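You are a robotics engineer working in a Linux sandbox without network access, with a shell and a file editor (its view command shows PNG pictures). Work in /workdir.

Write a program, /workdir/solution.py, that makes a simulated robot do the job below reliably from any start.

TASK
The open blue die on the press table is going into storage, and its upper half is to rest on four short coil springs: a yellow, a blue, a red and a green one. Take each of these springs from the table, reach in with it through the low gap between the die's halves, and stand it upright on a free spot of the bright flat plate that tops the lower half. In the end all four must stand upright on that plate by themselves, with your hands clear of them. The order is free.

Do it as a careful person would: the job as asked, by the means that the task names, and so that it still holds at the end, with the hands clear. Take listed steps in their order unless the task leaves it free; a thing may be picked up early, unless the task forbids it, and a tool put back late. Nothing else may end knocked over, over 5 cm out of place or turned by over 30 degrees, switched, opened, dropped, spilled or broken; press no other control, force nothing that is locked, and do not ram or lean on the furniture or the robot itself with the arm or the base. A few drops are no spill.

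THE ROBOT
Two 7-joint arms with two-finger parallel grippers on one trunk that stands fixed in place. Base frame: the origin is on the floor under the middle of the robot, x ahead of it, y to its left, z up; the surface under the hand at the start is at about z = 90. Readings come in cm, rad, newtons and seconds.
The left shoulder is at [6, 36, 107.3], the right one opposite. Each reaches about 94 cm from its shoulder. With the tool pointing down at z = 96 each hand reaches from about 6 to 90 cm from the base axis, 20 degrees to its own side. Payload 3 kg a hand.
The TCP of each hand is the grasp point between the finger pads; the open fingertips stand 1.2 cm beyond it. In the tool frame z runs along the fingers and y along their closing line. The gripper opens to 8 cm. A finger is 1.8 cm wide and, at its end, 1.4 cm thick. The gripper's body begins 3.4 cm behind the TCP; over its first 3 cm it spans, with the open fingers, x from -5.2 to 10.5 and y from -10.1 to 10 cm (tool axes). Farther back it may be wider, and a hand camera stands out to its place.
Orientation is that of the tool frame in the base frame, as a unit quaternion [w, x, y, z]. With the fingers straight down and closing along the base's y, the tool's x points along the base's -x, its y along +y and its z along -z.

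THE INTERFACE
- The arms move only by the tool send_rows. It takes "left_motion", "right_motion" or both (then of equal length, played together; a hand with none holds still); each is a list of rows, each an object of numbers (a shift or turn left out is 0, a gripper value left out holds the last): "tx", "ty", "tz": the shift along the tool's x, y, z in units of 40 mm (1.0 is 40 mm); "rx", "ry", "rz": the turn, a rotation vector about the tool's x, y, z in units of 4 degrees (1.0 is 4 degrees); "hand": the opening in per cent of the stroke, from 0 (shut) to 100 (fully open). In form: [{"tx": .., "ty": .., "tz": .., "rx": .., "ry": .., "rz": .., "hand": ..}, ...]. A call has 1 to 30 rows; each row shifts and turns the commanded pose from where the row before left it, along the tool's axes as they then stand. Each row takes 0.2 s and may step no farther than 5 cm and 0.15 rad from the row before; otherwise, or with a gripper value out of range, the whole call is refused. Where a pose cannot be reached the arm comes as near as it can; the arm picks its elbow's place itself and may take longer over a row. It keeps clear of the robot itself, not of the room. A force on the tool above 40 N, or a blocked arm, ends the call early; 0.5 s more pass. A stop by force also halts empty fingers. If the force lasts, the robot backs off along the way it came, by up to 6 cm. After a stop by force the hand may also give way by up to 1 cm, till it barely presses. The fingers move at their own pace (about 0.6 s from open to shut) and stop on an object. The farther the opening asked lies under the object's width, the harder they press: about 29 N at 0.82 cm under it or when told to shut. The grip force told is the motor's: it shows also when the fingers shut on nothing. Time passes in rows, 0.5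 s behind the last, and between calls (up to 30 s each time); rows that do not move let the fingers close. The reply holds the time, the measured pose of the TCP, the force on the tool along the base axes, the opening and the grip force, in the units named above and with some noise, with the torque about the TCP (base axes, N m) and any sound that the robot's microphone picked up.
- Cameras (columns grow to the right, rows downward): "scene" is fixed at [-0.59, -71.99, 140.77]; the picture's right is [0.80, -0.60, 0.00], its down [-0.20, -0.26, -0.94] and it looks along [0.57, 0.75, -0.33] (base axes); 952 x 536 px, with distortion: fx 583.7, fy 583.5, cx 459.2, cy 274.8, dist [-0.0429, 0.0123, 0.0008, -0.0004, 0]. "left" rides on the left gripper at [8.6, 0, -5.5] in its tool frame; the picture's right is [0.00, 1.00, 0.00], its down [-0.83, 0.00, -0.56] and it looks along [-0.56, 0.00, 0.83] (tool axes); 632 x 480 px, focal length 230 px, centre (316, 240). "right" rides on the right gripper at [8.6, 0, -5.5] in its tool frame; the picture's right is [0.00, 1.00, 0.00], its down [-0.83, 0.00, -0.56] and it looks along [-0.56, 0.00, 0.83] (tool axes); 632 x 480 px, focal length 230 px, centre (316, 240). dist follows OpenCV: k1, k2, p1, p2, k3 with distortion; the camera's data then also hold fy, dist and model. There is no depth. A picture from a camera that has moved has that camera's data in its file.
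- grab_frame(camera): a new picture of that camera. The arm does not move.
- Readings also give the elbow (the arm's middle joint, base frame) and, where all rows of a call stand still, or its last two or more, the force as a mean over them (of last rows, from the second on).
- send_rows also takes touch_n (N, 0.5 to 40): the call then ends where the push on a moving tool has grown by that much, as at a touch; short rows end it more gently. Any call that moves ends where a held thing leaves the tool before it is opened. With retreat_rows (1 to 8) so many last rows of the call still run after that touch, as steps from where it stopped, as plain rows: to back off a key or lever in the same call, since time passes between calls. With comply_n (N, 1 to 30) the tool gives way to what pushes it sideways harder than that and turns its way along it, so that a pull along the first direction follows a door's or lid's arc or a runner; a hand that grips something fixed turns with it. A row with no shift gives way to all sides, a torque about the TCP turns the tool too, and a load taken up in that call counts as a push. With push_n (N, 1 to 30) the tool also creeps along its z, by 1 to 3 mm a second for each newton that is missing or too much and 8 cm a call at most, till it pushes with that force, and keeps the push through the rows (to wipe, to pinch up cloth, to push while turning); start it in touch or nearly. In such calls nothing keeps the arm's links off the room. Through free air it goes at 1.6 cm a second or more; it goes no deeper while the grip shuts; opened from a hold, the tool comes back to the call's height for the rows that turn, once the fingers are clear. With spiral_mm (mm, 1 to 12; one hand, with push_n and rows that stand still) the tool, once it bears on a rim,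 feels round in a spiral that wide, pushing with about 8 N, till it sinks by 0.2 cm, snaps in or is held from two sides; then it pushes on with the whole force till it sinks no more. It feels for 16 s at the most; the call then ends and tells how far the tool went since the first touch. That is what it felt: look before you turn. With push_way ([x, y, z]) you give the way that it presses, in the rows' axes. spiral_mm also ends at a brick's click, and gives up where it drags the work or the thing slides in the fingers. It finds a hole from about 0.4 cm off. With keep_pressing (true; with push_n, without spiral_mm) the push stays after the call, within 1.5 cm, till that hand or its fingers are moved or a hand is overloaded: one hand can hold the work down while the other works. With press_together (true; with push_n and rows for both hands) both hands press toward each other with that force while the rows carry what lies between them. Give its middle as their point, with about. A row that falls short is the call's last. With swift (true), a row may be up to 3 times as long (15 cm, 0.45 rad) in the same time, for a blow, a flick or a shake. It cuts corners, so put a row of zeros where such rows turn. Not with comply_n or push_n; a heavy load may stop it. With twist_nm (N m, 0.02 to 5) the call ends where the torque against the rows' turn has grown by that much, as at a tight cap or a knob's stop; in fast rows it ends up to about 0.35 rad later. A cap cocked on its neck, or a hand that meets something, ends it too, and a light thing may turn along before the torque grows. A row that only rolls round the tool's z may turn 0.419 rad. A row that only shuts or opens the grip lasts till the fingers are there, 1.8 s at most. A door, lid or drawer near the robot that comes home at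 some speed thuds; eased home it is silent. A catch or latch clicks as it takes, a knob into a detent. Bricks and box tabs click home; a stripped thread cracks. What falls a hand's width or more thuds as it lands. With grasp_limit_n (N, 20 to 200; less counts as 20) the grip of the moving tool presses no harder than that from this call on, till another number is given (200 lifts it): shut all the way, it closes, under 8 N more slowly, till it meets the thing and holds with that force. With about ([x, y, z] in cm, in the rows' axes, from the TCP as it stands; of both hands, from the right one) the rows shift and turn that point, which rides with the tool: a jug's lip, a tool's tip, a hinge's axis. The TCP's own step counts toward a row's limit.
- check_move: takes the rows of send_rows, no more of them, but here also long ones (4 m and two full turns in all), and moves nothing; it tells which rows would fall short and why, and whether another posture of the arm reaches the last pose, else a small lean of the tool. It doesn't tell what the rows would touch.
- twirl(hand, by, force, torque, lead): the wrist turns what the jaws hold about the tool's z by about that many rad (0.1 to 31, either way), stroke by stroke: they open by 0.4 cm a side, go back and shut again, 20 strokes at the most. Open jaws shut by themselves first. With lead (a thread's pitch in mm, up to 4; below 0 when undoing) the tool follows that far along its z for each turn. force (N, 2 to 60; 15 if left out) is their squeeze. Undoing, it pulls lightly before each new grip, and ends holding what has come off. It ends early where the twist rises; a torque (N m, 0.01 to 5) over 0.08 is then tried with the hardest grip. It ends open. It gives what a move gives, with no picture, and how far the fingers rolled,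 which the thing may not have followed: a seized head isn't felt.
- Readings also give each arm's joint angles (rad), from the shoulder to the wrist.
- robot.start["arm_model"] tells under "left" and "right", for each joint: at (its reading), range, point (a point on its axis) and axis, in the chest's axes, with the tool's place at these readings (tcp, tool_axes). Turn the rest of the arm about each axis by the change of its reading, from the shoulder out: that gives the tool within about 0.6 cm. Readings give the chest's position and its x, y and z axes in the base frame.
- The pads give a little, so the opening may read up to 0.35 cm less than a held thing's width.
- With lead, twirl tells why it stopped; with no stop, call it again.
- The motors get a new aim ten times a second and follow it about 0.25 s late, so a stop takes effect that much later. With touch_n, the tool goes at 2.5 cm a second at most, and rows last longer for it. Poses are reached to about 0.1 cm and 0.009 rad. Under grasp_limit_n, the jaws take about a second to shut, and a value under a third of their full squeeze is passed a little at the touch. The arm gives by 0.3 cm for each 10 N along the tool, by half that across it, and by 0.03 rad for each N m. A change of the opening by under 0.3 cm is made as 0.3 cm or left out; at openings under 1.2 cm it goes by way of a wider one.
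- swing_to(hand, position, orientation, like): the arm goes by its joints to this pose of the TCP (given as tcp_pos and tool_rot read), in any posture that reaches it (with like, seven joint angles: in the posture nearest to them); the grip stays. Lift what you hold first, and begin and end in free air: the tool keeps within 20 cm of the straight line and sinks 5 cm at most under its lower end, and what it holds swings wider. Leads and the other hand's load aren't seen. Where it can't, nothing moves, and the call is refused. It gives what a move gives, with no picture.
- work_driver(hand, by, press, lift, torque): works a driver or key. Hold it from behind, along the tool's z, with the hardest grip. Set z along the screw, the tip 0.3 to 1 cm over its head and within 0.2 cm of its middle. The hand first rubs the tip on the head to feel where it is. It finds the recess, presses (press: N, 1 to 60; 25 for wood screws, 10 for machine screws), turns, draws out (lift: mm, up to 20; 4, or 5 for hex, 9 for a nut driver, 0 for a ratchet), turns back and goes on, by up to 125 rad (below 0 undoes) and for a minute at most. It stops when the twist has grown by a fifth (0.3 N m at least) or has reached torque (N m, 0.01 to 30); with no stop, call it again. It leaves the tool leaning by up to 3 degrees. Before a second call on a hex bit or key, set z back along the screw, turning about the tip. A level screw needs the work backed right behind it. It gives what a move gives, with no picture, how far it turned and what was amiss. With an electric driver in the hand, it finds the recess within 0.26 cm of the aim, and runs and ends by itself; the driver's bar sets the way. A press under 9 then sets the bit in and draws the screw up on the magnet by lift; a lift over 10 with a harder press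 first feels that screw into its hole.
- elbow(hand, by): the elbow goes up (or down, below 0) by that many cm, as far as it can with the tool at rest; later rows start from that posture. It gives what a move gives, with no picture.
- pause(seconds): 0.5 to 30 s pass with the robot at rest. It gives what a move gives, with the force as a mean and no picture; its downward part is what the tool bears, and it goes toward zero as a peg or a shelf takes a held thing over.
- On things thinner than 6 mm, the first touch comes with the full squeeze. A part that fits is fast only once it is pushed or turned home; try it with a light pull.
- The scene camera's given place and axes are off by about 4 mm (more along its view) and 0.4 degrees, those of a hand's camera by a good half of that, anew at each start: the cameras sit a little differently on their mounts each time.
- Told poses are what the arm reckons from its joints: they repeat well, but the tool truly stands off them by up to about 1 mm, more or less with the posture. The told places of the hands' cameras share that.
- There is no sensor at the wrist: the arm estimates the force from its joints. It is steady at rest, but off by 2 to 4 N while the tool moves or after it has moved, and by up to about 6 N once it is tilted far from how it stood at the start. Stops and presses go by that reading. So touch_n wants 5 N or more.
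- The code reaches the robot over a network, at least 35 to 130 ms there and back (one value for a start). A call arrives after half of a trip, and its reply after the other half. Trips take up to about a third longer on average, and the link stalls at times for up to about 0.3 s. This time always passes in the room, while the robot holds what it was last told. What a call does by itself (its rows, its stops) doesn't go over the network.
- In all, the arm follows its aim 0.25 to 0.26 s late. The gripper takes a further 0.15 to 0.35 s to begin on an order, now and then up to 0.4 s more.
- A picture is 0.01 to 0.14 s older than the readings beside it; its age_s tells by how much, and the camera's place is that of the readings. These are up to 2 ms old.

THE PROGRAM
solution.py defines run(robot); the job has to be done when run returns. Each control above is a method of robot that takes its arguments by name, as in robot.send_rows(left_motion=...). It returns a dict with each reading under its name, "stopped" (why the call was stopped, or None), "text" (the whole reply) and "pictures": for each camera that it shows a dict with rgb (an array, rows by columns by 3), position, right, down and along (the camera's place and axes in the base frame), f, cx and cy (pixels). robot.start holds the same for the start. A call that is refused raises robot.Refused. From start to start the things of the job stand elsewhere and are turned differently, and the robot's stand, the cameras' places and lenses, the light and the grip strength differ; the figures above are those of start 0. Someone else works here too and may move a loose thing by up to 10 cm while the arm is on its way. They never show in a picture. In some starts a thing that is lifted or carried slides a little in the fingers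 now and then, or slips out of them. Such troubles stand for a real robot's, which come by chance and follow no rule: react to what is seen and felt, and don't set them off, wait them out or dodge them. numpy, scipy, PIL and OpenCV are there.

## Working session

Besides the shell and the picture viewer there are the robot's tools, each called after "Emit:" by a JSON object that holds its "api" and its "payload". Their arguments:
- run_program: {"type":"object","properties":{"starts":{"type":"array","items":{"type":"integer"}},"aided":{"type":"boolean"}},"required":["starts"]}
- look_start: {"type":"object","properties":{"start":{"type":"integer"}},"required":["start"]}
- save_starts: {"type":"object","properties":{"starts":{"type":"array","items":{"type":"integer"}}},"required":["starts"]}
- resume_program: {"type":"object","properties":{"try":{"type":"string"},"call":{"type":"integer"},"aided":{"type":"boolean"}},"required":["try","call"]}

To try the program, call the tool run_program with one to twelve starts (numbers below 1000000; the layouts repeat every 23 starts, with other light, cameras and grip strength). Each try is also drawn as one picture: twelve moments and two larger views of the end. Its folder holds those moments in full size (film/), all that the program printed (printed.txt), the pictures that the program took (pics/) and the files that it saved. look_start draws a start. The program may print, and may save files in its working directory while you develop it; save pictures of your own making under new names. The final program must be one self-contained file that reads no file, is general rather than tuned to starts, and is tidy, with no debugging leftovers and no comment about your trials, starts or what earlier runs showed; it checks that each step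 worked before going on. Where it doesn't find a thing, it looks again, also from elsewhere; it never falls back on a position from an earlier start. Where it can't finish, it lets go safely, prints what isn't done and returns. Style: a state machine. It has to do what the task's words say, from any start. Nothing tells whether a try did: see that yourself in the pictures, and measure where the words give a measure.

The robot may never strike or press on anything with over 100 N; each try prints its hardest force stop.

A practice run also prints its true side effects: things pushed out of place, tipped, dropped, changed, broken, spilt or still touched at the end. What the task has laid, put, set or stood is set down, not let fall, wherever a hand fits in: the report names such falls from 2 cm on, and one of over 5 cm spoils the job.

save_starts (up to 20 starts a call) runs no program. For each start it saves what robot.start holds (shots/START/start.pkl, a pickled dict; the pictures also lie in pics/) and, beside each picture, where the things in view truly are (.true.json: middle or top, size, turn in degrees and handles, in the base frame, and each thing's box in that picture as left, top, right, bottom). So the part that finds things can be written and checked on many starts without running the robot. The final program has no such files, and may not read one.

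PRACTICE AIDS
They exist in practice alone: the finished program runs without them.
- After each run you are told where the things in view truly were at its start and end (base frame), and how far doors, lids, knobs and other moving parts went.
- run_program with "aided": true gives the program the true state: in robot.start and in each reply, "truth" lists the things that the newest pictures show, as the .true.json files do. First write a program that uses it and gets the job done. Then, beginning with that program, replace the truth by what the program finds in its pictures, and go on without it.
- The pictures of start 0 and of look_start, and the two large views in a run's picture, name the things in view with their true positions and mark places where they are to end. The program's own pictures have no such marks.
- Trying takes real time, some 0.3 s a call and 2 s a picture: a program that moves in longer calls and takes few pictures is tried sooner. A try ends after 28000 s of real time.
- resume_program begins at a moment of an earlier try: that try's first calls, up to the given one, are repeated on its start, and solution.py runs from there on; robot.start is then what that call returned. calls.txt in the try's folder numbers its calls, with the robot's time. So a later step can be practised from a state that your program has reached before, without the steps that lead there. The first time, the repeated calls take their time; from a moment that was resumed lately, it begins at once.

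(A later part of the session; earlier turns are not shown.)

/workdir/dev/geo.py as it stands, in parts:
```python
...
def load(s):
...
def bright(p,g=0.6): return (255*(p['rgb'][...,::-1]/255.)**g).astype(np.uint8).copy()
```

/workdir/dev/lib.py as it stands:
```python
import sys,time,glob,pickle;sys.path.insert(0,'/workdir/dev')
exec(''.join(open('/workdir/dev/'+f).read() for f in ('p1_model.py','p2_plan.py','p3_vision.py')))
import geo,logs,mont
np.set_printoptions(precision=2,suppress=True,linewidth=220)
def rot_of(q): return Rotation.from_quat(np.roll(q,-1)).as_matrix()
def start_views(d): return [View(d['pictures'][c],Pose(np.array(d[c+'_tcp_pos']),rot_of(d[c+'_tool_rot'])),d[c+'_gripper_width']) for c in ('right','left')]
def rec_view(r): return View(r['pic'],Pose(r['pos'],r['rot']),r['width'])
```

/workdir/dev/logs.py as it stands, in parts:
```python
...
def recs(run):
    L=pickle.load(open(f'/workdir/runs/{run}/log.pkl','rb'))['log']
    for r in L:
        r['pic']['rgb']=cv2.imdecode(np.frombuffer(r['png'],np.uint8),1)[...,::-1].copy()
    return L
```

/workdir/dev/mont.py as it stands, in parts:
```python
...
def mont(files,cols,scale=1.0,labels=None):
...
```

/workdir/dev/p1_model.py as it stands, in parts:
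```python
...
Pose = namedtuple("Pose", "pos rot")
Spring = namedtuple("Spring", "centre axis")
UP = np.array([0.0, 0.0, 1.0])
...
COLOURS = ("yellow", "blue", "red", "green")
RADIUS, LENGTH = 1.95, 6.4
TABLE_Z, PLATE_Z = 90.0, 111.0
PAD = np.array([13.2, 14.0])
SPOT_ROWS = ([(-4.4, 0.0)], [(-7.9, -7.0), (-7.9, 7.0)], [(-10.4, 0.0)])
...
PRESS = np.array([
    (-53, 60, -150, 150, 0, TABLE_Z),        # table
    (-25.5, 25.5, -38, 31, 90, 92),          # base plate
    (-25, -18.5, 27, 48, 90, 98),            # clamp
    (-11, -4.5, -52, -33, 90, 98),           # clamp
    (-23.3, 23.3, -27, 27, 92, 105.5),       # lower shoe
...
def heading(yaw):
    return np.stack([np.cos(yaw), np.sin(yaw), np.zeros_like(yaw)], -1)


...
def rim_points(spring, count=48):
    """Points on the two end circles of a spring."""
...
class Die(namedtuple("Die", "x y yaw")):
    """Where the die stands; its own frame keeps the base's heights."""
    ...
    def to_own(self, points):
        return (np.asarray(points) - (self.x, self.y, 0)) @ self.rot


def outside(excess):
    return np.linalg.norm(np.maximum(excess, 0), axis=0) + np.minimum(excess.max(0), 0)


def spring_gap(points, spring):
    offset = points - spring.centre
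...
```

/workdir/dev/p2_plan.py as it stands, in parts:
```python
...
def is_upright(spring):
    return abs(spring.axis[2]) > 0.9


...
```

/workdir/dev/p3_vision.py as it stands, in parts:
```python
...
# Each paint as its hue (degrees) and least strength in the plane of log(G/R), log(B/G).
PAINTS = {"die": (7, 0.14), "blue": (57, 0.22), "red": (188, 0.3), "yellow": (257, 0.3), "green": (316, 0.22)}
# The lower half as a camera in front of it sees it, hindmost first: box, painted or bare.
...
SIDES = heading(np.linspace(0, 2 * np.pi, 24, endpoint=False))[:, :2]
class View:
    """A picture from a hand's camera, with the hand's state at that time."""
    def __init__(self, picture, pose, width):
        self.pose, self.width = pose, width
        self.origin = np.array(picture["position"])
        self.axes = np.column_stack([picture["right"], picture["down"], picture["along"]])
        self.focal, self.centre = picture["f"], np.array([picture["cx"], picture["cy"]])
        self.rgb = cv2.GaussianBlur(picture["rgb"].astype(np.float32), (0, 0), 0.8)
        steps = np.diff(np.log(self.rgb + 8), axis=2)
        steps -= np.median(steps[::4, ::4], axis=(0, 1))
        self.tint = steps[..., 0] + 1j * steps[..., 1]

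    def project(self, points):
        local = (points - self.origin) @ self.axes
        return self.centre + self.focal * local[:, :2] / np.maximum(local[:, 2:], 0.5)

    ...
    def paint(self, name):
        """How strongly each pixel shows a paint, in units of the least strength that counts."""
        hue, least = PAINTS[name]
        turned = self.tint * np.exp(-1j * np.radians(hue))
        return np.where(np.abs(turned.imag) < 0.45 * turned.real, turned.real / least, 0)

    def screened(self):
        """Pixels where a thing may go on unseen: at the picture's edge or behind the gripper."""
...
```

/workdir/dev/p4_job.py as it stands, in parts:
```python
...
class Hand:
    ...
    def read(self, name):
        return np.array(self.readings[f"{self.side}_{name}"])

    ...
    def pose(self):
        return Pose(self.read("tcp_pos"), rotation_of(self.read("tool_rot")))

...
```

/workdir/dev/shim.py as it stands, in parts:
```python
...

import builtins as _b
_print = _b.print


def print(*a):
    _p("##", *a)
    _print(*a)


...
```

```bash
cd /workdir; cat >> dev/p3_vision.py <<'E'


class Patch:
    """A patch of paint, described by how far it extends toward each of SIDES."""

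    def __init__(self, view, pixels, screened):
        self.view, self.middle, self.area = view, pixels.mean(0), len(pixels)
        extents = pixels @ SIDES.T
        self.extent = extents.max(0) + 0.5
        columns, rows = pixels[extents.argmax(0)].T
        self.free = ~screened[rows, columns]

    def misfit(self, spring):
        """By how many cm the spring's outline misses the patch's; behind a screen it may be larger."""
        outline = self.view.project(rim_points(spring))
        excess = (outline @ SIDES.T).max(0) - self.extent
        depth = (spring.centre - self.view.origin) @ self.view.axes[:, 2]
        return np.where(self.free, excess, np.minimum(excess, 0)) * max(depth, 5) / self.view.focal

    def fit(self, model, guess):
        """The spring, of those that `model` makes of some numbers, that fits best; and how well."""
        result = least_squares(lambda numbers: self.misfit(model(numbers)), guess,
                               loss="soft_l1", f_scale=0.1, ftol=1e-3, max_nfev=20)
        return np.sqrt(2 * result.cost / max(self.free.sum(), 1)), model(result.x)


def patches(view, colour, screened):
    """The few largest patches of a spring's paint."""
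    strength = view.paint(colour)
    mask = cv2.medianBlur((strength > 1).astype(np.uint8), 3)
    count, labels = cv2.connectedComponents(cv2.dilate(mask, np.ones((5, 5), np.uint8)))
    vivid = np.bincount(labels[(strength > 1.5) & (mask > 0)], minlength=count)
    return [Patch(view, np.argwhere((labels == label) & (mask > 0))[:, ::-1], screened)
            for label in np.argsort(-vivid)[:3] if vivid[label] > 30]


def resting_fits(patch, die):
    """Springs that would explain a patch, standing or lying on one of the press's surfaces."""
    view = patch.view
    ray = view.ray(patch.middle)
    for level, (height, turns) in product(LEVELS, ((LENGTH / 2, [None]), (LYING_HEIGHT, (0, 1, 2)))):
        depth = (level + height - view.origin[2]) / ray[2]
        if depth < 3 or not 4 < patch.area * (depth / view.focal) ** 2 < 70:
            continue
        guess = view.origin + depth * ray
        for turn in turns:
            error, spring = patch.fit(
                lambda n: Spring(np.r_[n[:2], level + height], UP if turn is None else heading(n[2])),
                guess[:2] if turn is None else np.r_[guess[:2], turn])
            if die.has_surface(spring.centre, level):
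                yield error, spring


def find_spring(view, colour, die):
    """The spring of that colour where the picture shows enough of it, else None."""
    others = np.any([view.paint(other) > 1.5 for other in COLOURS if other != colour], axis=0)
    others = cv2.dilate(cv2.medianBlur(others.astype(np.uint8), 3), np.ones((9, 9), np.uint8)) > 0
    fits = [fit for patch in patches(view, colour, view.screened() | others) if patch.free.mean() > 0.55
            for fit in resting_fits(patch, die)]
    error, spring = min(fits, key=lambda fit: fit[0], default=(np.inf, None))
    DEBUG[:] = sorted(fits, key=lambda fit: fit[0])
    return spring if error < 0.3 else None
DEBUG = []
E
python3 - <<'E'
s=open('/workdir/dev/p1_model.py').read()
s=s.replace('''RADIUS, LENGTH = 1.95, 6.4
TABLE_Z, PLATE_Z = 90.0, 111.0
''','''RADIUS, LENGTH, LYING_HEIGHT = 1.95, 6.4, 1.85
TABLE_Z, PLATE_Z = 90.0, 111.0
LEVELS = (TABLE_Z, 92.0, PLATE_Z)
''')
s=s.replace('''        return (np.asarray(points) - (self.x, self.y, 0)) @ self.rot
''','''        return (np.asarray(points) - (self.x, self.y, 0)) @ self.rot

    def has_surface(self, point, level):
        """Whether a spring at this point could rest on the press at that height."""
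        own = self.to_own(point)
        beyond = np.maximum(PRESS[:, 0::2] - own, own - PRESS[:, 1::2])
        return (beyond[PRESS[:, 5] == level, :2] < 1).all(1).any() and not (beyond < -0.5).all(1).any()
''')
open('/workdir/dev/p1_model.py','w').write(s)
E
cat > /tmp/s1.py <<'E'
exec(open('/workdir/dev/lib.py').read())
def label(view,ts):
    out={}
    for t in ts:
        if t['name']!='short die spring': continue
        c=np.array(t['centre']);ax=UP if not 20<t['tilt']<160 else heading(np.radians(t['yaw']+90))
        out[len(out)]=Spring(c,ax)
    return list(out.values())
rows=[];bad=[]
def test(name,view,die,ts,state,pic):
    T=label(view,ts)
    used=set()
    for c in COLOURS:
        t0=time.time();s=find_spring(view,c,die);dt=time.time()-t0
        if s is None: continue
        if not T: print(name,state,c,'FALSE',s.centre,DEBUG[0][0]);bad.append((name,c,pic,view,s));continue
        k=min(range(len(T)),key=lambda k:np.linalg.norm(T[k].centre-s.centre));used.add(k);t=T[k]
        if np.linalg.norm(t.centre-view.pose.pos)<3: continue
        e=s.centre-t.centre;ang=np.degrees(np.arccos(min(1,abs(s.axis@t.axis))));d=np.linalg.norm(t.centre-view.origin)
        rows.append((d,np.linalg.norm(e),ang,DEBUG[0][0],t.centre[2]>105,t.axis[2]<0.5,dt))
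        if np.linalg.norm(e)>0.5+0.015*d or ang>12:
            print(name,state,c,'d %.0f'%d,'true',t.centre,'e',e,'ang %.0f'%ang,[('%.2f'%x,round(y.centre[2],1)) for x,y in DEBUG[:4]]);bad.append((name,c,pic,view,s))
    scr=view.screened()
    for k,t in enumerate(T):
        q=np.round(view.project(rim_points(t,12))).astype(int)
        if k not in used and (q>0).all() and (q<(631,479)).all() and not scr[q[:,1],q[:,0]].any() and np.linalg.norm(t.centre-view.pose.pos)>3:
            print(name,state,'MISSED',t.centre,'d %.0f'%np.linalg.norm(t.centre-view.origin));bad.append((name,'miss',pic,view,t))
if 'shots' in sys.argv:
  for s in range(40):
    d,die,spr=geo.load(s)
    for v,c in zip(start_views(d),('right','left')):
        test('shot%d%s'%(s,c[0]),v,Die(die[0],die[1],0),[dict(name='short die spring',centre=c,tilt=0) for c in spr],'start',d['pictures'][c])
for run in [r for a in sys.argv[1:] for r in sorted(glob.glob('/workdir/runs/'+a))]:
    die=geo.load(int(run.split('start')[1])%23)[1]
    for r in logs.recs(run.split('/')[-1]):
        if r['width']>4.5: test('%s:%d'%(run[14:],r['n']),rec_view(r),Die(die[0],die[1],0),r['truth'],r['state'],r['pic'])
R=np.array(rows)
for pl in (0,1):
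  for ly in (0,1):
    for a,b in ((0,16),(16,28),(28,45),(45,99)):
        m=(R[:,0]>=a)&(R[:,0]<b)&(R[:,4]==pl)&(R[:,5]==ly)
        if m.any(): print('plate' if pl else 'table','lying' if ly else 'up',a,b,m.sum(),'err',np.percentile(R[m,1],[50,90,100]),'ang',R[m,2].max().round(),'misfit',np.percentile(R[m,3],[50,90,100]),'t %.2f'%R[m,6].mean())
ims=[]
for name,c,pic,view,s in bad[:30]:
    im=geo.bright(pic,0.7);q=view.project(rim_points(s));m=q.mean(0);h=max(np.ptp(q,axis=0).max()*0.9,25)
    M=np.array([[2*h/300,0,m[0]-h],[0,2*h/300,m[1]-h]]);w=lambda i:cv2.warpAffine(i,M,(300,300),flags=cv2.INTER_LINEAR|cv2.WARP_INVERSE_MAP)
    im=w(im)
    for cc in COLOURS: cv2.drawContours(im,cv2.findContours((w(view.paint(cc).astype(np.float32))>1).astype(np.uint8),cv2.RETR_EXTERNAL,cv2.CHAIN_APPROX_NONE)[0],-1,(255,255,255),1)
    cv2.polylines(im,[cv2.convexHull(((q-m+h)*150/h).astype(np.int32))],True,(255,0,255),1);ims.append(im)
if ims: cv2.imwrite('/workdir/dev/a.png',mont.mont(ims,6,1,labels=[b[0]+' '+b[1] for b in bad[:30]]))
E
time python3 /tmp/s1.py shots
```

```text
shot1r start yellow d 62 true [43.  17.8 93.2] e [-0.51  1.05 -1.35] ang 90 [('0.14', np.float64(91.8)), ('0.14', np.float64(91.8)), ('0.14', np.float64(93.2)), ('0.40', np.float64(91.8))]
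shot1r start MISSED [ 41.5 -16.1  93.2] d 48
shot1l start green d 60 true [ 41.5 -16.1  93.2] e [ 0.64 -1.31 -1.35] ang 90 [('0.17', np.float64(91.8)), ('0.17', np.float64(91.8)), ('0.17', np.float64(91.8)), ('0.18', np.float64(93.2))]
shot2r start yellow d 69 true [40.2 29.3 93.2] e [ 0.26  0.72 -1.35] ang 90 [('0.10', np.float64(91.8)), ('0.10', np.float64(91.8)), ('0.16', np.float64(93.2)), ('0.40', np.float64(91.8))]
shot2r start blue d 61 true [39.1 12.  93.2] e [ 0.53  0.36 -1.35] ang 90 [('0.20', np.float64(91.8)), ('0.20', np.float64(91.8)), ('0.22', np.float64(93.2)), ('0.37', np.float64(91.8))]
shot2l start green d 70 true [ 40.  -25.4  93.2] e [ 0.32 -0.79 -1.35] ang 90 [('0.20', np.float64(91.8)), ('0.20', np.float64(91.8)), ('0.23', np.float64(93.2)), ('0.44', np.float64(91.8))]
shot3r start MISSED [ 37.8 -30.8  93.2] d 53
shot4r start MISSED [ 39.  -25.1  93.2] d 48
shot5r start blue d 63 true [46.   5.7 93.2] e [ 0.4   0.85 -1.35] ang 90 [('0.17', np.float64(91.8)), ('0.17', np.float64(91.8)), ('0.21', np.float64(93.2)), ('0.35', np.float64(91.8))]
shot5r start MISSED [ 45.3 -27.9  93.2] d 59
shot5l start green d 65 true [ 45.3 -27.9  93.2] e [ 0.19 -1.52 -1.35] ang 90 [('0.25', np.float64(91.8)), ('0.25', np.float64(91.8)), ('0.28', np.float64(93.2)), ('0.43', np.float64(91.8))]
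shot6r start yellow d 70 true [44.3 26.6 93.2] e [-0.19  0.96 -1.35] ang 90 [('0.16', np.float64(91.8)), ('0.16', np.float64(91.8)), ('0.21', np.float64(93.2)), ('0.39', np.float64(91.8))]
shot6r start blue d 63 true [45.3 13.7 93.2] e [ 0.12  0.77 -1.35] ang 90 [('0.17', np.float64(91.8)), ('0.17', np.float64(91.8)), ('0.17', np.float64(91.8)), ('0.27', np.float64(93.2))]
shot6r start MISSED [ 46.5 -26.1  93.2] d 58
shot6l start green d 71 true [ 46.5 -26.1  93.2] e [ 0.57 -2.33 -1.35] ang 90 [('0.23', np.float64(91.8)), ('0.23', np.float64(91.8)), ('0.28', np.float64(93.2)), ('0.42', np.float64(91.8))]
shot9r start yellow d 66 true [44.8 30.4 93.2] e [ 0.49  0.95 -1.35] ang 90 [('0.11', np.float64(91.8)), ('0.11', np.float64(91.8)), ('0.11', np.float64(93.2)), ('0.40', np.float64(91.8))]
shot9r start MISSED [42.6 -7.4 93.2] d 50
shot10r start yellow d 67 true [41.9 35.1 93.2] e [-0.14  0.82 -1.35] ang 90 [('0.14', np.float64(91.8)), ('0.14', np.float64(91.8)), ('0.14', np.float64(91.8)), ('0.14', np.float64(93.2))]
shot10r start MISSED [ 41.5 -18.4  93.2] d 52
shot11r start MISSED [ 42.3 -21.8  93.2] d 50
shot11l start green d 68 true [ 42.3 -21.8  93.2] e [-0.57 -1.76 -1.35] ang 90 [('0.19', np.float64(91.8)), ('0.19', np.float64(91.8)), ('0.22', np.float64(93.2)), ('0.45', np.float64(91.8))]
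shot12r start yellow d 71 true [43.4 22.3 93.2] e [-0.19  1.09 -1.35] ang 90 [('0.12', np.float64(91.8)), ('0.12', np.float64(91.8)), ('0.13', np.float64(93.2)), ('0.40', np.float64(91.8))]
shot12r start MISSED [ 41.9 -29.   93.2] d 55
shot13r start MISSED [44.6 -8.1 93.2] d 48
shot14r start yellow d 66 true [49.7 21.9 93.2] e [-0.06  0.97 -1.35] ang 90 [('0.14', np.float64(91.8)), ('0.14', np.float64(91.8)), ('0.18', np.float64(93.2)), ('0.40', np.float64(91.8))]
shot14l start yellow d 64 true [49.7 21.9 93.2] e [ 0.45  0.65 -1.35] ang 90 [('0.18', np.float64(91.8)), ('0.18', np.float64(91.8)), ('0.21', np.float64(93.2)), ('0.35', np.float64(91.8))]
shot14l start green d 69 true [ 48.3 -19.4  93.2] e [ 0.73 -0.91 -1.35] ang 90 [('0.17', np.float64(91.8)), ('0.17', np.float64(91.8)), ('0.17', np.float64(91.8)), ('0.17', np.float64(93.2))]
shot14l start MISSED [48.1  3.6 93.2] d 62
shot15r start yellow d 68 true [43.  26.2 93.2] e [ 0.13  1.16 -1.35] ang 90 [('0.13', np.float64(91.8)), ('0.13', np.float64(91.8)), ('0.13', np.float64(91.8)), ('0.15', np.float64(93.2))]
shot15r start blue d 65 true [43.6 20.  93.2] e [ 0.27  0.98 -1.35] ang 90 [('0.16', np.float64(91.8)), ('0.16', np.float64(91.8)), ('0.25', np.float64(93.2)), ('0.41', np.float64(91.8))]
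shot15r start MISSED [ 44.  -17.7  93.2] d 57
shot15l start green d 67 true [ 44.  -17.7  93.2] e [ 0.24 -2.47 -1.35] ang 90 [('0.12', np.float64(91.8)), ('0.12', np.float64(91.8)), ('0.12', np.float64(91.8)), ('0.18', np.float64(93.2))]
shot16r start MISSED [ 42.9 -34.1  93.2] d 52
shot16l start green d 75 true [ 42.9 -34.1  93.2] e [ 0.68 -1.7  -1.35] ang 90 [('0.11', np.float64(91.8)), ('0.11', np.float64(91.8)), ('0.11', np.float64(91.8)), ('0.12', np.float64(93.2))]
shot17r start MISSED [ 41.3 -32.6  93.2] d 57
shot18r start MISSED [ 37.6 -25.2  93.2] d 53
shot18l start green d 72 true [ 37.6 -25.2  93.2] e [-0.39 -1.89 -1.35] ang 90 [('0.23', np.float64(91.8)), ('0.23', np.float64(91.8)), ('0.24', np.float64(93.2)), ('0.46', np.float64(91.8))]
shot19r start yellow d 69 true [47.8 30.5 93.2] e [ 0.11  0.53 -1.35] ang 90 [('0.13', np.float64(91.8)), ('0.13', np.float64(91.8)), ('0.14', np.float64(93.2)), ('0.39', np.float64(91.8))]
shot19r start blue d 60 true [49.  13.2 93.2] e [ 0.89  0.1  -1.35] ang 90 [('0.30', np.float64(91.8)), ('0.30', np.float64(91.8)), ('0.35', np.float64(91.8)), ('0.38', np.float64(93.2))]
shot20r start yellow d 70 true [38.  27.7 93.2] e [ 0.45  0.97 -1.35] ang 90 [('0.12', np.float64(91.8)), ('0.12', np.float64(91.8)), ('0.16', np.float64(93.2)), ('0.39', np.float64(91.8))]
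shot20r start blue d 63 true [38.4 12.1 93.2] e [ 0.7   0.7  -1.35] ang 90 [('0.18', np.float64(91.8)), ('0.18', np.float64(91.8)), ('0.18', np.float64(91.8)), ('0.24', np.float64(93.2))]
shot20r start MISSED [ 39.6 -19.4  93.2] d 59
shot21r start yellow d 67 true [46.  38.2 93.2] e [ 0.28  1.58 -1.35] ang 90 [('0.15', np.float64(91.8)), ('0.15', np.float64(91.8)), ('0.15', np.float64(93.2)), ('0.41', np.float64(91.8))]
shot21r start blue d 56 true [46.4 17.7 93.2] e [ 0.49  1.12 -1.35] ang 90 [('0.18', np.float64(91.8)), ('0.18', np.float64(91.8)), ('0.18', np.float64(91.8)), ('0.20', np.float64(93.2))]
shot21r start MISSED [46.5 -5.6 93.2] d 52
shot23r start MISSED [ 44.3 -29.2  93.2] d 56
shot23l start green d 72 true [ 44.3 -29.2  93.2] e [ 0.32 -1.62 -1.35] ang 90 [('0.15', np.float64(91.8)), ('0.15', np.float64(91.8)), ('0.15', np.float64(93.2)), ('0.44', np.float64(91.8))]
shot24r start MISSED [ 41.5 -16.1  93.2] d 48
shot25r start yellow d 70 true [40.2 29.3 93.2] e [ 0.02  0.74 -1.35] ang 90 [('0.11', np.float64(91.8)), ('0.11', np.float64(91.8)), ('0.14', np.float64(93.2)), ('0.40', np.float64(91.8))]
shot26l start green d 69 true [ 37.8 -30.8  93.2] e [-0.08 -1.78 -1.35] ang 90 [('0.17', np.float64(91.8)), ('0.17', np.float64(91.8)), ('0.22', np.float64(93.2)), ('0.44', np.float64(91.8))]
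shot27r start MISSED [ 39.  -25.1  93.2] d 55
shot28r start blue d 58 true [46.   5.7 93.2] e [ 0.14  1.1  -1.35] ang 90 [('0.09', np.float64(91.8)), ('0.09', np.float64(91.8)), ('0.13', np.float64(93.2)), ('0.40', np.float64(91.8))]
shot28r start MISSED [ 45.3 -27.9  93.2] d 47
shot28l start MISSED [ 45.3 -27.9  93.2] d 74
shot29r start yellow d 67 true [44.3 26.6 93.2] e [ 0.08  0.92 -1.35] ang 90 [('0.09', np.float64(91.8)), ('0.09', np.float64(91.8)), ('0.09', np.float64(91.8)), ('0.10', np.float64(93.2))]
shot29l start green d 72 true [ 46.5 -26.1  93.2] e [ 0.07 -1.4  -1.35] ang 90 [('0.27', np.float64(91.8)), ('0.27', np.float64(93.2)), ('0.27', np.float64(91.8)), ('0.44', np.float64(91.8))]
shot30r start MISSED [ 38.  -19.5  93.2] d 47
shot32r start yellow d 69 true [44.8 30.4 93.2] e [ 0.5   0.79 -1.35] ang 90 [('0.13', np.float64(91.8)), ('0.13', np.float64(91.8)), ('0.15', np.float64(93.2)), ('0.41', np.float64(91.8))]
shot32r start blue d 61 true [44.7 15.3 93.2] e [ 0.66  0.46 -1.35] ang 90 [('0.17', np.float64(91.8)), ('0.17', np.float64(91.8)), ('0.17', np.float64(91.8)), ('0.19', np.float64(93.2))]
shot32r start MISSED [42.6 -7.4 93.2] d 55
shot33r start yellow d 76 true [41.9 35.1 93.2] e [-0.02  0.92 -1.35] ang 90 [('0.15', np.float64(91.8)), ('0.15', np.float64(91.8)), ('0.15', np.float64(93.2)), ('0.39', np.float64(91.8))]
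shot33r start blue d 64 true [43.  10.1 93.2] e [ 0.85  0.28 -1.35] ang 90 [('0.20', np.float64(91.8)), ('0.20', np.float64(91.8)), ('0.20', np.float64(91.8)), ('0.32', np.float64(93.2))]
shot33r start MISSED [ 41.5 -18.4  93.2] d 60
shot34r start yellow d 72 true [43.9 26.6 93.2] e [ 0.19  0.7  -1.35] ang 90 [('0.13', np.float64(91.8)), ('0.13', np.float64(91.8)), ('0.13', np.float64(93.2)), ('0.39', np.float64(91.8))]
shot34r start blue d 64 true [43.  11.9 93.2] e [ 0.35  0.54 -1.35] ang 90 [('0.18', np.float64(91.8)), ('0.18', np.float64(91.8)), ('0.18', np.float64(91.8)), ('0.20', np.float64(93.2))]
shot34r start MISSED [ 42.3 -21.8  93.2] d 58
shot34l start green d 67 true [ 42.3 -21.8  93.2] e [ 0.24 -1.3  -1.35] ang 90 [('0.18', np.float64(91.8)), ('0.18', np.float64(91.8)), ('0.23', np.float64(93.2)), ('0.44', np.float64(91.8))]
shot35r start MISSED [ 41.9 -29.   93.2] d 48
shot36r start yellow d 63 true [45.  22.  93.2] e [ 0.1   0.63 -1.35] ang 90 [('0.11', np.float64(91.8)), ('0.11', np.float64(91.8)), ('0.11', np.float64(91.8)), ('0.15', np.float64(93.2))]
shot36r start blue d 59 true [45.6 13.9 93.2] e [ 0.2   0.93 -1.35] ang 90 [('0.17', np.float64(91.8)), ('0.17', np.float64(91.8)), ('0.21', np.float64(93.2)), ('0.44', np.float64(91.8))]
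shot37r start MISSED [ 48.3 -19.4  93.2] d 49
shot37l start green d 65 true [ 48.3 -19.4  93.2] e [ 0.23 -1.54 -1.35] ang 90 [('0.19', np.float64(91.8)), ('0.19', np.float64(91.8)), ('0.19', np.float64(91.8)), ('0.22', np.float64(93.2))]
shot38r start yellow d 66 true [43.  26.2 93.2] e [ 0.62  0.43 -1.35] ang 90 [('0.15', np.float64(91.8)), ('0.15', np.float64(91.8)), ('0.15', np.float64(91.8)), ('0.15', np.float64(93.2))]
shot38r start blue d 64 true [43.6 20.  93.2] e [ 0.82  0.44 -1.35] ang 90 [('0.15', np.float64(91.8)), ('0.15', np.float64(91.8)), ('0.15', np.float64(91.8)), ('0.27', np.float64(93.2))]
shot39r start MISSED [ 42.9 -34.1  93.2] d 51
shot39l start blue d 63 true [45.1 -4.8 93.2] e [ 0.32  0.   -1.35] ang 90 [('0.19', np.float64(91.8)), ('0.19', np.float64(91.8)), ('0.24', np.float64(93.2)), ('0.34', np.float64(91.8))]
table up 45 99 290 err [0.39 1.64 2.83] ang 90.0 misfit [0.13 0.19 0.3 ] t 0.07
real	0m21.633s
user	0m21.371s
sys	0m0.458s
```

```bash
cd /workdir; python3 - <<'E'
s=open('dev/p3_vision.py').read()
a=s.index('def patches(');
s=s[:a]+'''def patches(view, colour, screened):
    """The largest patches of a spring's paint."""
    strength = view.paint(colour)
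    mask = cv2.medianBlur((strength > 1).astype(np.uint8), 3)
    count, labels = cv2.connectedComponents(cv2.dilate(mask, np.ones((5, 5), np.uint8)))
    vivid = np.bincount(labels[(strength > 1.4) & (mask > 0)], minlength=count)
    return [Patch(view, np.argwhere((labels == label) & (mask > 0))[:, ::-1], screened)
            for label in np.argsort(-vivid)[:10] if vivid[label] > 20]


def resting_fits(patch, die):
    """Springs that would explain a patch, standing or lying on one of the press's surfaces."""
    view = patch.view
    ray = view.ray(patch.middle)
    for level, (height, turns) in product(LEVELS, ((LENGTH / 2, [None]), (LYING_HEIGHT, (0, 1, 2)))):
        depth = (level + height - view.origin[2]) / ray[2]
        guess = view.origin + depth * ray
        if depth < 3 or not 4 < patch.area * (depth / view.focal) ** 2 < 90 or not die.has_surface(guess, level, 3):
            continue
        for turn in turns:
            error, spring = patch.fit(
                lambda n: Spring(np.r_[n[:2], level + height], UP if turn is None else heading(n[2])),
                guess[:2] if turn is None else np.r_[guess[:2], turn])
            if die.has_surface(spring.centre, level, 1):
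                yield error, spring


def find_spring(view, colour, die, upright=True):
    """The spring of that colour where the picture shows enough of it, else None.

    From halfway above, a standing and a lying spring have much the same outline; `upright` decides then.
    """
    others = np.any([view.paint(other) > 1.5 for other in COLOURS if other != colour], axis=0)
    others = cv2.dilate(cv2.medianBlur(others.astype(np.uint8), 3), np.ones((9, 9), np.uint8)) > 0
    fits = [fit for patch in patches(view, colour, view.screened() | others) if patch.free.mean() > 0.55
            for fit in resting_fits(patch, die)]
    error, spring = min(fits, key=lambda fit: fit[0] + 0.12 * (is_upright(fit[1]) != upright), default=(np.inf, None))
    DEBUG[:] = [(error, spring)] + sorted(fits, key=lambda fit: fit[0])
    return spring if error < 0.33 else None
DEBUG = []
'''
open('dev/p3_vision.py','w').write(s)
s=open('dev/p1_model.py').read()
s=s.replace('def has_surface(self, point, level):','def has_surface(self, point, level, slack):').replace("level, :2] < 1).all(1).any() and not (beyond < -0.5).all(1).any()","level, :2] < slack).all(1).any() and not (beyond < -slack).all(1).any()")
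open('dev/p1_model.py','w').write(s)
s=open('/tmp/s1.py').read()
s=s.replace("round(y.centre[2],1)","'%.1f'%y.centre[2]")
s=s.replace("def label(","_n=[0]\nimport builtins\ndef print(*a):\n    _n[0]+=1\n    if _n[0]<26 or a[0] in ('plate','table'): builtins.print(*a)\ndef label(")
s+="builtins.print('bad',len(bad))\n"
open('/tmp/s1.py','w').write(s)
E
time python3 /tmp/s1.py shots '006_*' '005_*' '007_start3' '007_start8' '007_start12'
```

```text
shot14l start MISSED [48.1  3.6 93.2] d 62
shot19r start MISSED [49.  13.2 93.2] d 60
shot33r start blue d 64 true [43.  10.1 93.2] e [ 0.85  0.28 -1.35] ang 90 [('0.20', '91.8'), ('0.20', '91.8'), ('0.20', '91.8'), ('0.20', '91.8')]
shot38r start blue d 64 true [43.6 20.  93.2] e [ 0.82  0.44 -1.35] ang 90 [('0.15', '91.8'), ('0.15', '91.8'), ('0.15', '91.8'), ('0.15', '91.8')]
006_start0:7 approach yellow d 26 true [ 44.3 -11.   93.2] e [27.11  5.21 -1.35] ang 90 [('0.19', '91.8'), ('0.19', '91.8'), ('0.19', '91.8'), ('0.19', '91.8')]
006_start0:31 set_down red d 30 true [ 78.8   3.  114.2] e [-1.27 -0.05  0.  ] ang 0 [('0.23', '114.2'), ('0.23', '114.2'), ('0.43', '112.8'), ('0.43', '112.8')]
006_start0:52 set_down red d 30 true [ 78.8   3.  114.2] e [-1.1   0.26  0.  ] ang 0 [('0.23', '114.2'), ('0.23', '114.2'), ('0.42', '112.8'), ('0.42', '112.8')]
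006_start0:52 set_down green d 27 true [ 75.   10.  114.2] e [-1.67 -0.26  0.  ] ang 0 [('0.22', '114.2'), ('0.22', '114.2'), ('0.30', '112.8'), ('0.30', '112.8')]
006_start0:61 approach yellow d 35 true [ 75.   10.  114.2] e [ -1.37   2.56 -22.35] ang 90 [('0.17', '91.8'), ('0.17', '91.8'), ('0.17', '91.8'), ('0.17', '91.8')]
006_start0:76 set_down blue d 27 true [ 75.1  -4.  114.2] e [-1.54  0.5   0.  ] ang 0 [('0.27', '114.2'), ('0.27', '114.2'), ('0.44', '112.8'), ('0.51', '112.8')]
006_start0:76 set_down red d 30 true [ 78.8   3.  114.2] e [-1.2   0.05  0.  ] ang 0 [('0.22', '114.2'), ('0.22', '114.2'), ('0.43', '112.8'), ('0.43', '112.8')]
006_start0:76 set_down green d 28 true [ 75.   10.  114.2] e [-2.2  -0.52  0.  ] ang 0 [('0.21', '114.2'), ('0.21', '114.2'), ('0.39', '112.8'), ('0.39', '112.8')]
006_start0:97 set_down yellow d 25 true [ 72.8   3.  114.2] e [-1.63  0.03  0.  ] ang 0 [('0.32', '114.2'), ('0.32', '114.2'), ('0.49', '112.8'), ('0.49', '112.8')]
006_start0:97 set_down blue d 28 true [ 75.1  -4.  114.2] e [-1.47  0.51  0.  ] ang 0 [('0.26', '114.2'), ('0.26', '114.2'), ('0.44', '112.8'), ('0.44', '112.8')]
006_start0:97 set_down green d 28 true [ 75.   10.  114.2] e [-1.74 -0.38  0.  ] ang 0 [('0.21', '114.2'), ('0.21', '114.2'), ('0.30', '112.8'), ('0.30', '112.8')]
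006_start0:97 set_down MISSED [ 78.8   3.  114.2] d 30
006_start0:99 inspect green d 45 true [ 75.   10.  114.2] e [ 2.46  0.47 -1.35] ang 90 [('0.23', '112.8'), ('0.23', '112.8'), ('0.23', '112.8'), ('0.36', '114.2')]
006_start10:7 approach yellow d 26 true [42.6 -6.3 93.2] e [30.13  5.31 -1.35] ang 90 [('0.23', '91.8'), ('0.23', '91.8'), ('0.23', '91.8'), ('0.23', '91.8')]
006_start10:47 set_down blue d 27 true [ 75.   15.  114.2] e [-1.13 -0.13  0.  ] ang 0 [('0.27', '114.2'), ('0.27', '114.2'), ('0.46', '112.8'), ('0.46', '112.8')]
006_start10:52 approach yellow d 47 true [ 78.7   8.  114.2] e [ -6.87  -7.57 -22.35] ang 90 [('0.23', '91.8'), ('0.23', '91.8'), ('0.23', '91.8'), ('0.23', '91.8')]
006_start10:71 set_down blue d 28 true [ 75.   15.  114.2] e [-1.8  -0.61  0.  ] ang 0 [('0.25', '114.2'), ('0.25', '114.2'), ('0.44', '112.8'), ('0.44', '112.8')]
006_start10:71 set_down red d 30 true [ 78.7   8.  114.2] e [-1.58 -0.25  0.  ] ang 0 [('0.25', '114.2'), ('0.25', '114.2'), ('0.45', '112.8'), ('0.45', '112.8')]
006_start10:71 set_down green d 27 true [ 75.    1.  114.2] e [-2.3  0.3  0. ] ang 0 [('0.19', '114.2'), ('0.19', '114.2'), ('0.38', '112.8'), ('0.38', '112.8')]
006_start10:92 set_down blue d 28 true [ 75.   15.  114.2] e [-1.84 -0.66  0.  ] ang 0 [('0.25', '114.2'), ('0.25', '114.2'), ('0.44', '112.8'), ('0.44', '112.8')]
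006_start10:92 set_down red d 30 true [ 78.7   8.  114.2] e [ 5.73 -0.61 -1.35] ang 90 [('0.32', '112.8'), ('0.32', '112.8'), ('0.32', '112.8'), ('0.32', '112.8')]
table up 0 16 73 err [0.18 0.37 0.63] ang 0.0 misfit [0.07 0.14 0.16] t 0.03
table up 16 28 163 err [ 0.24  0.54 30.63] ang 90.0 misfit [0.08 0.17 0.32] t 0.04
table up 28 45 126 err [ 0.25  0.69 29.65] ang 90.0 misfit [0.13 0.2  0.3 ] t 0.04
table up 45 99 346 err [0.37 0.71 1.64] ang 90.0 misfit [0.13 0.21 0.31] t 0.03
table lying 0 16 6 err [0.42 2.61 2.65] ang 85.0 misfit [0.2 0.3 0.3] t 0.04
table lying 16 28 8 err [0.54 2.08 2.18] ang 90.0 misfit [0.19 0.21 0.21] t 0.03
table lying 28 45 30 err [ 0.28  2.68 22.39] ang 90.0 misfit [0.09 0.26 0.31] t 0.03
table lying 45 99 7 err [0.33 0.59 0.6 ] ang 9.0 misfit [0.14 0.15 0.16] t 0.04
plate up 16 28 59 err [1.75 2.32 2.87] ang 0.0 misfit [0.24 0.27 0.32] t 0.03
plate up 28 45 98 err [ 1.33 22.55 25.58] ang 90.0 misfit [0.24 0.28 0.32] t 0.05
plate up 45 99 24 err [ 1.01 43.35 47.02] ang 90.0 misfit [0.24 0.28 0.32] t 0.06
bad 253
real	1m5.656s
user	1m7.207s
sys	0m2.888s
```

View /workdir/dev/a.png

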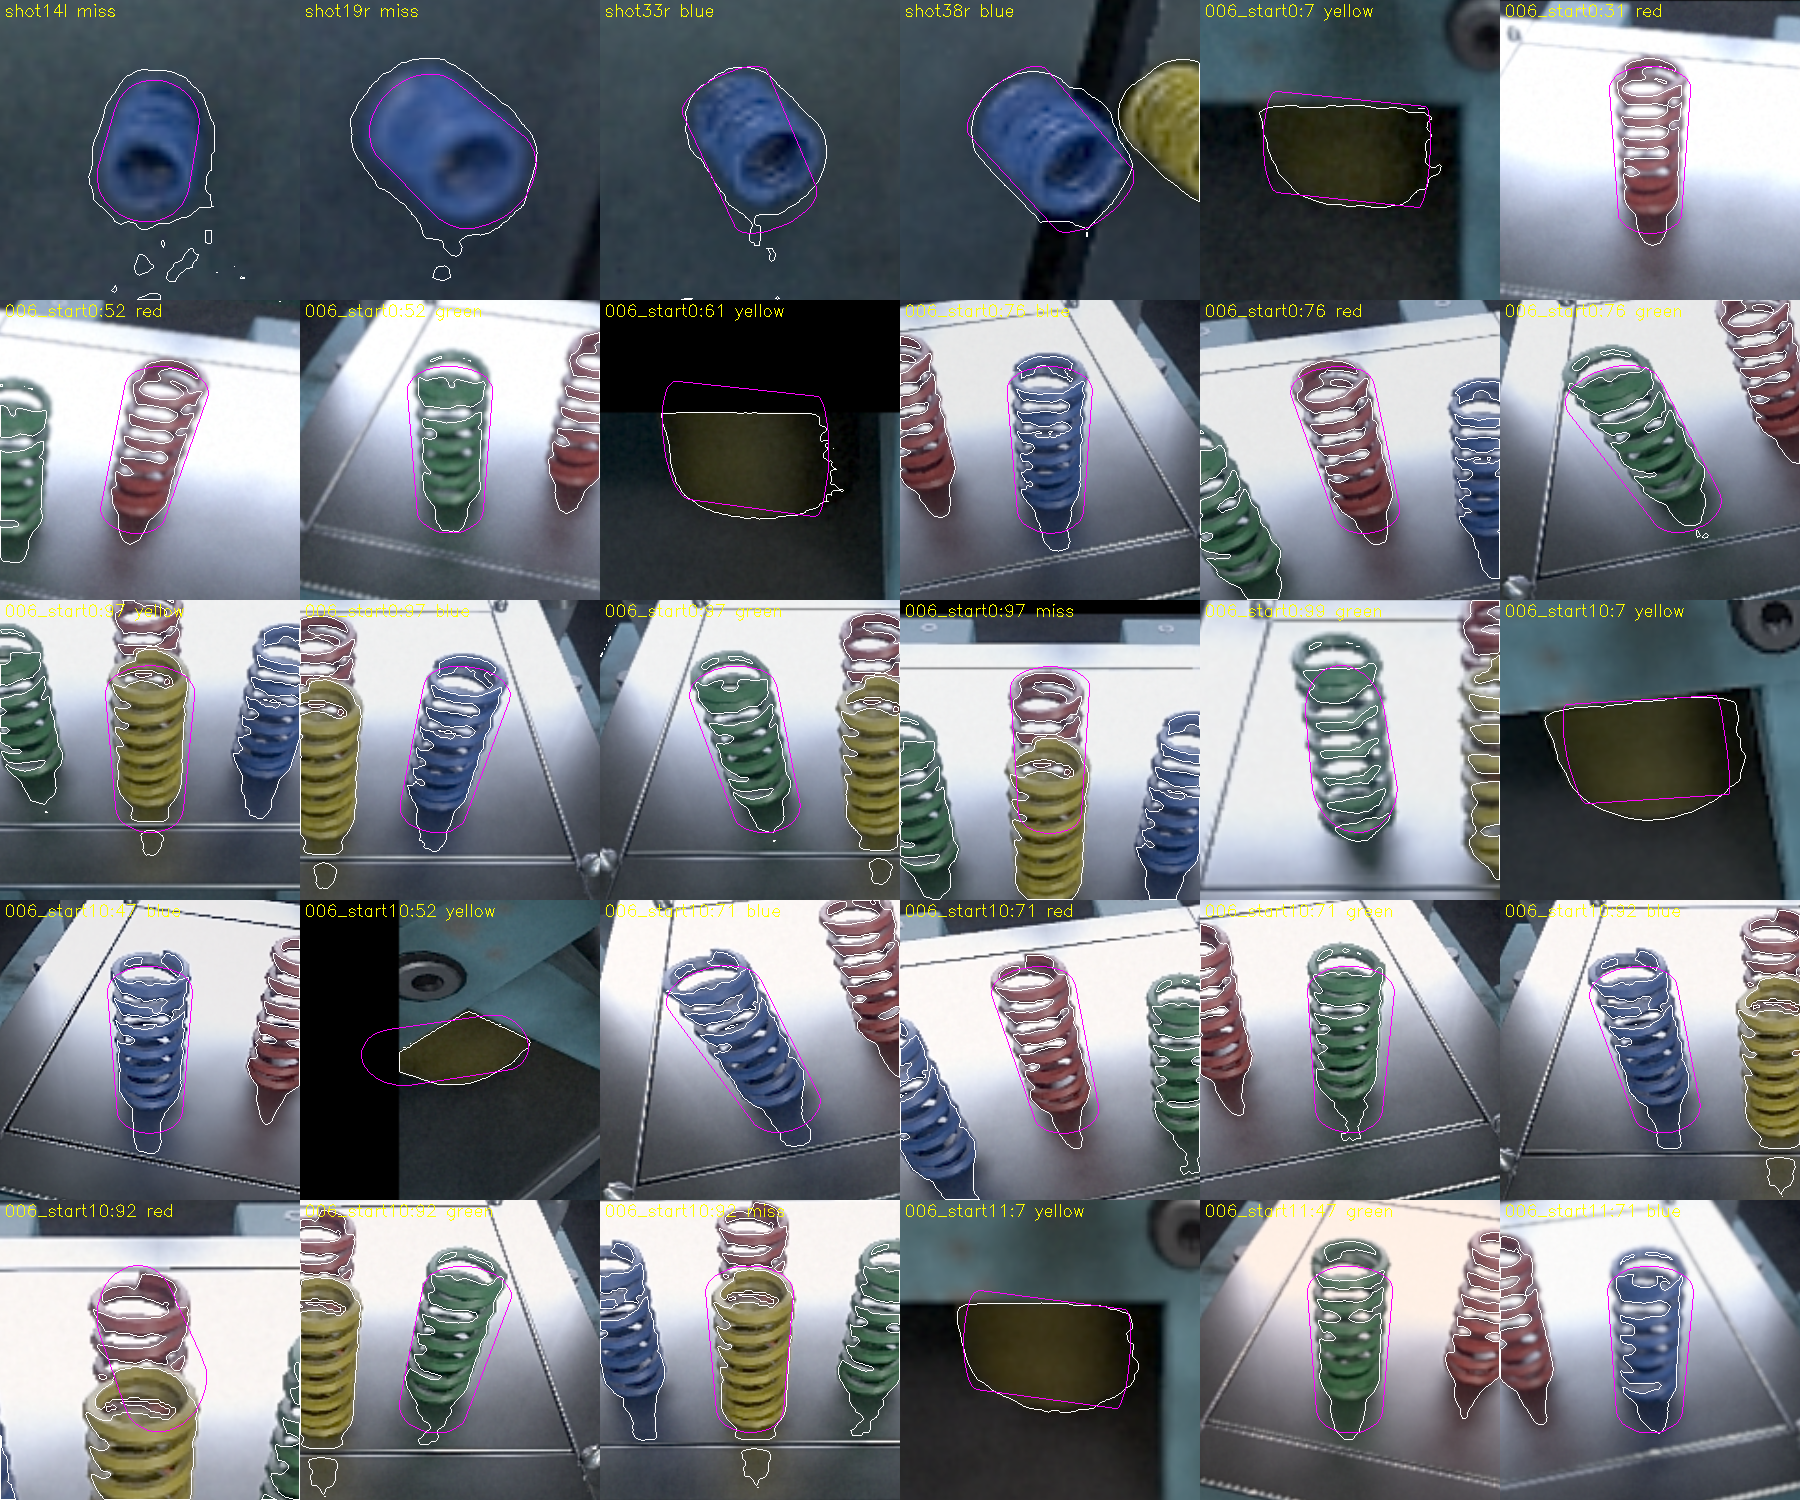

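```bash
cd /workdir; python3 - <<'E'
s=open('dev/p3_vision.py').read()
s=s.replace('''        self.rgb = cv2.GaussianBlur(picture["rgb"].astype(np.float32), (0, 0), 0.8)
        steps = np.diff(np.log(self.rgb + 8), axis=2)
        steps -= np.median(steps[::4, ::4], axis=(0, 1))
''','''        rgb = cv2.GaussianBlur(picture["rgb"].astype(np.float32), (0, 0), 0.8) + 1
        self.rgb = rgb / np.median(rgb[::4, ::4] / rgb[::4, ::4, 1:2], axis=(0, 1))
        steps = np.diff(np.log(self.rgb + OFF), axis=2)
''')
s=s.replace('''PAINTS = {"die": (7, 0.14), "blue": (57, 0.22), "red": (188, 0.3), "yellow": (257, 0.3), "green": (316, 0.22)}''',
'''PAINTS = {"die": (7, 0.11), "blue": (57, 0.12), "red": (188, 0.16), "yellow": (257, 0.16), "green": (316, 0.12)}
OFF, REL, PCT, VIVID = 40, 0.45, 80, 1.6''')
a=s.index('def patches(');b=s.index('def resting_fits')
s=s[:a]+'''def patches(view, colour, screened):
    """The largest patches of a spring's paint, without the fainter glow around them."""
    strength = cv2.medianBlur(view.paint(colour), 3)
    count, labels = cv2.connectedComponents(cv2.dilate((strength > 1).astype(np.uint8), np.ones((5, 5))))
    vivid = np.bincount(labels[strength > VIVID], minlength=count)
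    for label in np.argsort(-vivid)[:10]:
        if vivid[label] > 20:
            inside = (labels == label) & (strength > 1)
            inside &= strength > REL * np.percentile(strength[inside], PCT)
            yield Patch(view, np.argwhere(inside)[:, ::-1], screened)


'''+s[b:]
s=s.replace("turned.real / least, 0)","turned.real / least, 0).astype(np.float32)")
s=s.replace("view.paint(other) > 1.5","view.paint(other) > VIVID")
open('dev/p3_vision.py','w').write(s)
s=open('dev/p1_model.py').read()
s=s.replace('''        return (beyond[PRESS[:, 5] == level, :2] < slack).all(1).any() and not (beyond < -slack).all(1).any()''',
'''        return ((beyond[PRESS[:, 5] == level, :2] < slack).all(1).any()
                and not (beyond < (-slack, -slack, 0)).all(1).any())''')
open('dev/p1_model.py','w').write(s)
E
cat > /tmp/s2.py <<'E'
exec(open('/workdir/dev/lib.py').read())
D=[]
for s in range(0,40,3):
    d,die,spr=geo.load(s)
    for c in ('right','left'): D.append((d['pictures'][c],Pose(np.array(d[c+'_tcp_pos']),rot_of(d[c+'_tool_rot'])),8,die,[Spring(c,UP) for c in spr]))
for run in sorted(glob.glob('/workdir/runs/00[567]*')):
    die=geo.load(int(run.split('start')[1])%23)[1]
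    for i,r in enumerate(logs.recs(run.split('/')[-1])[:60]):
        T=[Spring(np.array(t['centre']),UP if not 20<t['tilt']<160 else heading(np.radians(t['yaw']+90))) for t in r['truth'] or [] if t['name']=='short die spring']
        if r['width']>4.5 and (i%5==0 and '007' not in run or any(t.axis[2]==0 and np.linalg.norm(t.centre-r['pos'])<32 for t in T) and i%2): D.append((r['pic'],Pose(r['pos'],r['rot']),r['width'],die,T))
print(len(D))
def ev():
    rows=[];miss={}
    for p,pose,w,die,T in D:
        v=View(p,pose,w);used=set();die=Die(die[0],die[1],0)
        for c in COLOURS:
            s=find_spring(v,c,die)
            if s is None or not T: continue
            k=min(range(len(T)),key=lambda k:np.linalg.norm(T[k].centre-s.centre));t=T[k];used.add(k)
            if np.linalg.norm(t.centre-pose.pos)<3: continue
            rows.append((0 if t.axis[2] and t.centre[2]<105 else 1 if t.axis[2] else 2,np.linalg.norm(s.centre-t.centre),abs(s.axis@t.axis)<0.95,DEBUG[0][0]))
        scr=v.screened()
        for k,t in enumerate(T):
            q=np.round(v.project(rim_points(t,12))).astype(int)
            if k not in used and (q>0).all() and (q<(631,479)).all() and not scr[q[:,1],q[:,0]].any() and np.linalg.norm(t.centre-pose.pos)>3:
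                kk=0 if t.axis[2] and t.centre[2]<105 else 1 if t.axis[2] else 2;miss[kk]=miss.get(kk,0)+1
    R=np.array(rows)
    return ' | '.join('%s n%d e%.2f/%.2f wrong%d miss%d m%.2f'%(nm,(m:=R[:,0]==k).sum(),*np.percentile(R[m,1],[50,90]),R[m,2].sum(),miss.get(k,0),np.median(R[m,3])) for k,nm in enumerate(('tab','plate','lying')))
base=dict(PAINTS)
for OFF,sc,REL in eval(sys.argv[1]):
    PAINTS.update({c:(h,l*sc) for c,(h,l) in base.items()})
    print(OFF,sc,REL,ev(),flush=True)
E
time python3 /tmp/s2.py "[(40,1,.35),(40,1,.45),(40,1,.55),(20,1.2,.45),(80,.7,.35),(80,.7,.45),(80,.7,.55),(200,.4,.35),(200,.4,.45)]"
```

```text
115
40 1 0.35 tab n215 e0.31/0.60 wrong0 miss0 m0.10 | plate n44 e1.12/1.76 wrong1 miss3 m0.24 | lying n22 e0.27/1.87 wrong3 miss1 m0.11
40 1 0.45 tab n215 e0.30/0.58 wrong0 miss0 m0.09 | plate n41 e0.97/1.47 wrong1 miss4 m0.23 | lying n22 e0.28/0.49 wrong1 miss1 m0.11
40 1 0.55 tab n214 e0.30/0.59 wrong0 miss1 m0.10 | plate n44 e0.44/1.32 wrong2 miss4 m0.23 | lying n22 e0.25/0.60 wrong1 miss1 m0.13
20 1.2 0.45 tab n214 e0.29/0.56 wrong0 miss1 m0.09 | plate n45 e1.04/1.64 wrong1 miss3 m0.24 | lying n22 e0.28/0.54 wrong2 miss1 m0.12
80 0.7 0.35 tab n216 e0.31/0.60 wrong0 miss0 m0.09 | plate n44 e1.04/1.74 wrong2 miss2 m0.24 | lying n21 e0.27/2.56 wrong3 miss1 m0.09
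80 0.7 0.45 tab n215 e0.30/0.59 wrong0 miss0 m0.09 | plate n44 e0.64/1.30 wrong2 miss4 m0.21 | lying n22 e0.26/0.82 wrong2 miss1 m0.11
80 0.7 0.55 tab n215 e0.30/0.59 wrong0 miss1 m0.11 | plate n43 e0.42/1.11 wrong2 miss4 m0.23 | lying n22 e0.25/0.85 wrong2 miss1 m0.14
200 0.4 0.35 tab n217 e0.31/0.61 wrong1 miss0 m0.09 | plate n38 e0.57/1.52 wrong2 miss6 m0.24 | lying n20 e0.21/0.55 wrong1 miss3 m0.09
200 0.4 0.45 tab n218 e0.30/0.60 wrong1 miss0 m0.09 | plate n41 e0.35/1.09 wrong2 miss4 m0.22 | lying n20 e0.21/0.55 wrong1 miss3 m0.12
real	1m56.977s
user	1m58.603s
sys	0m1.971s
```

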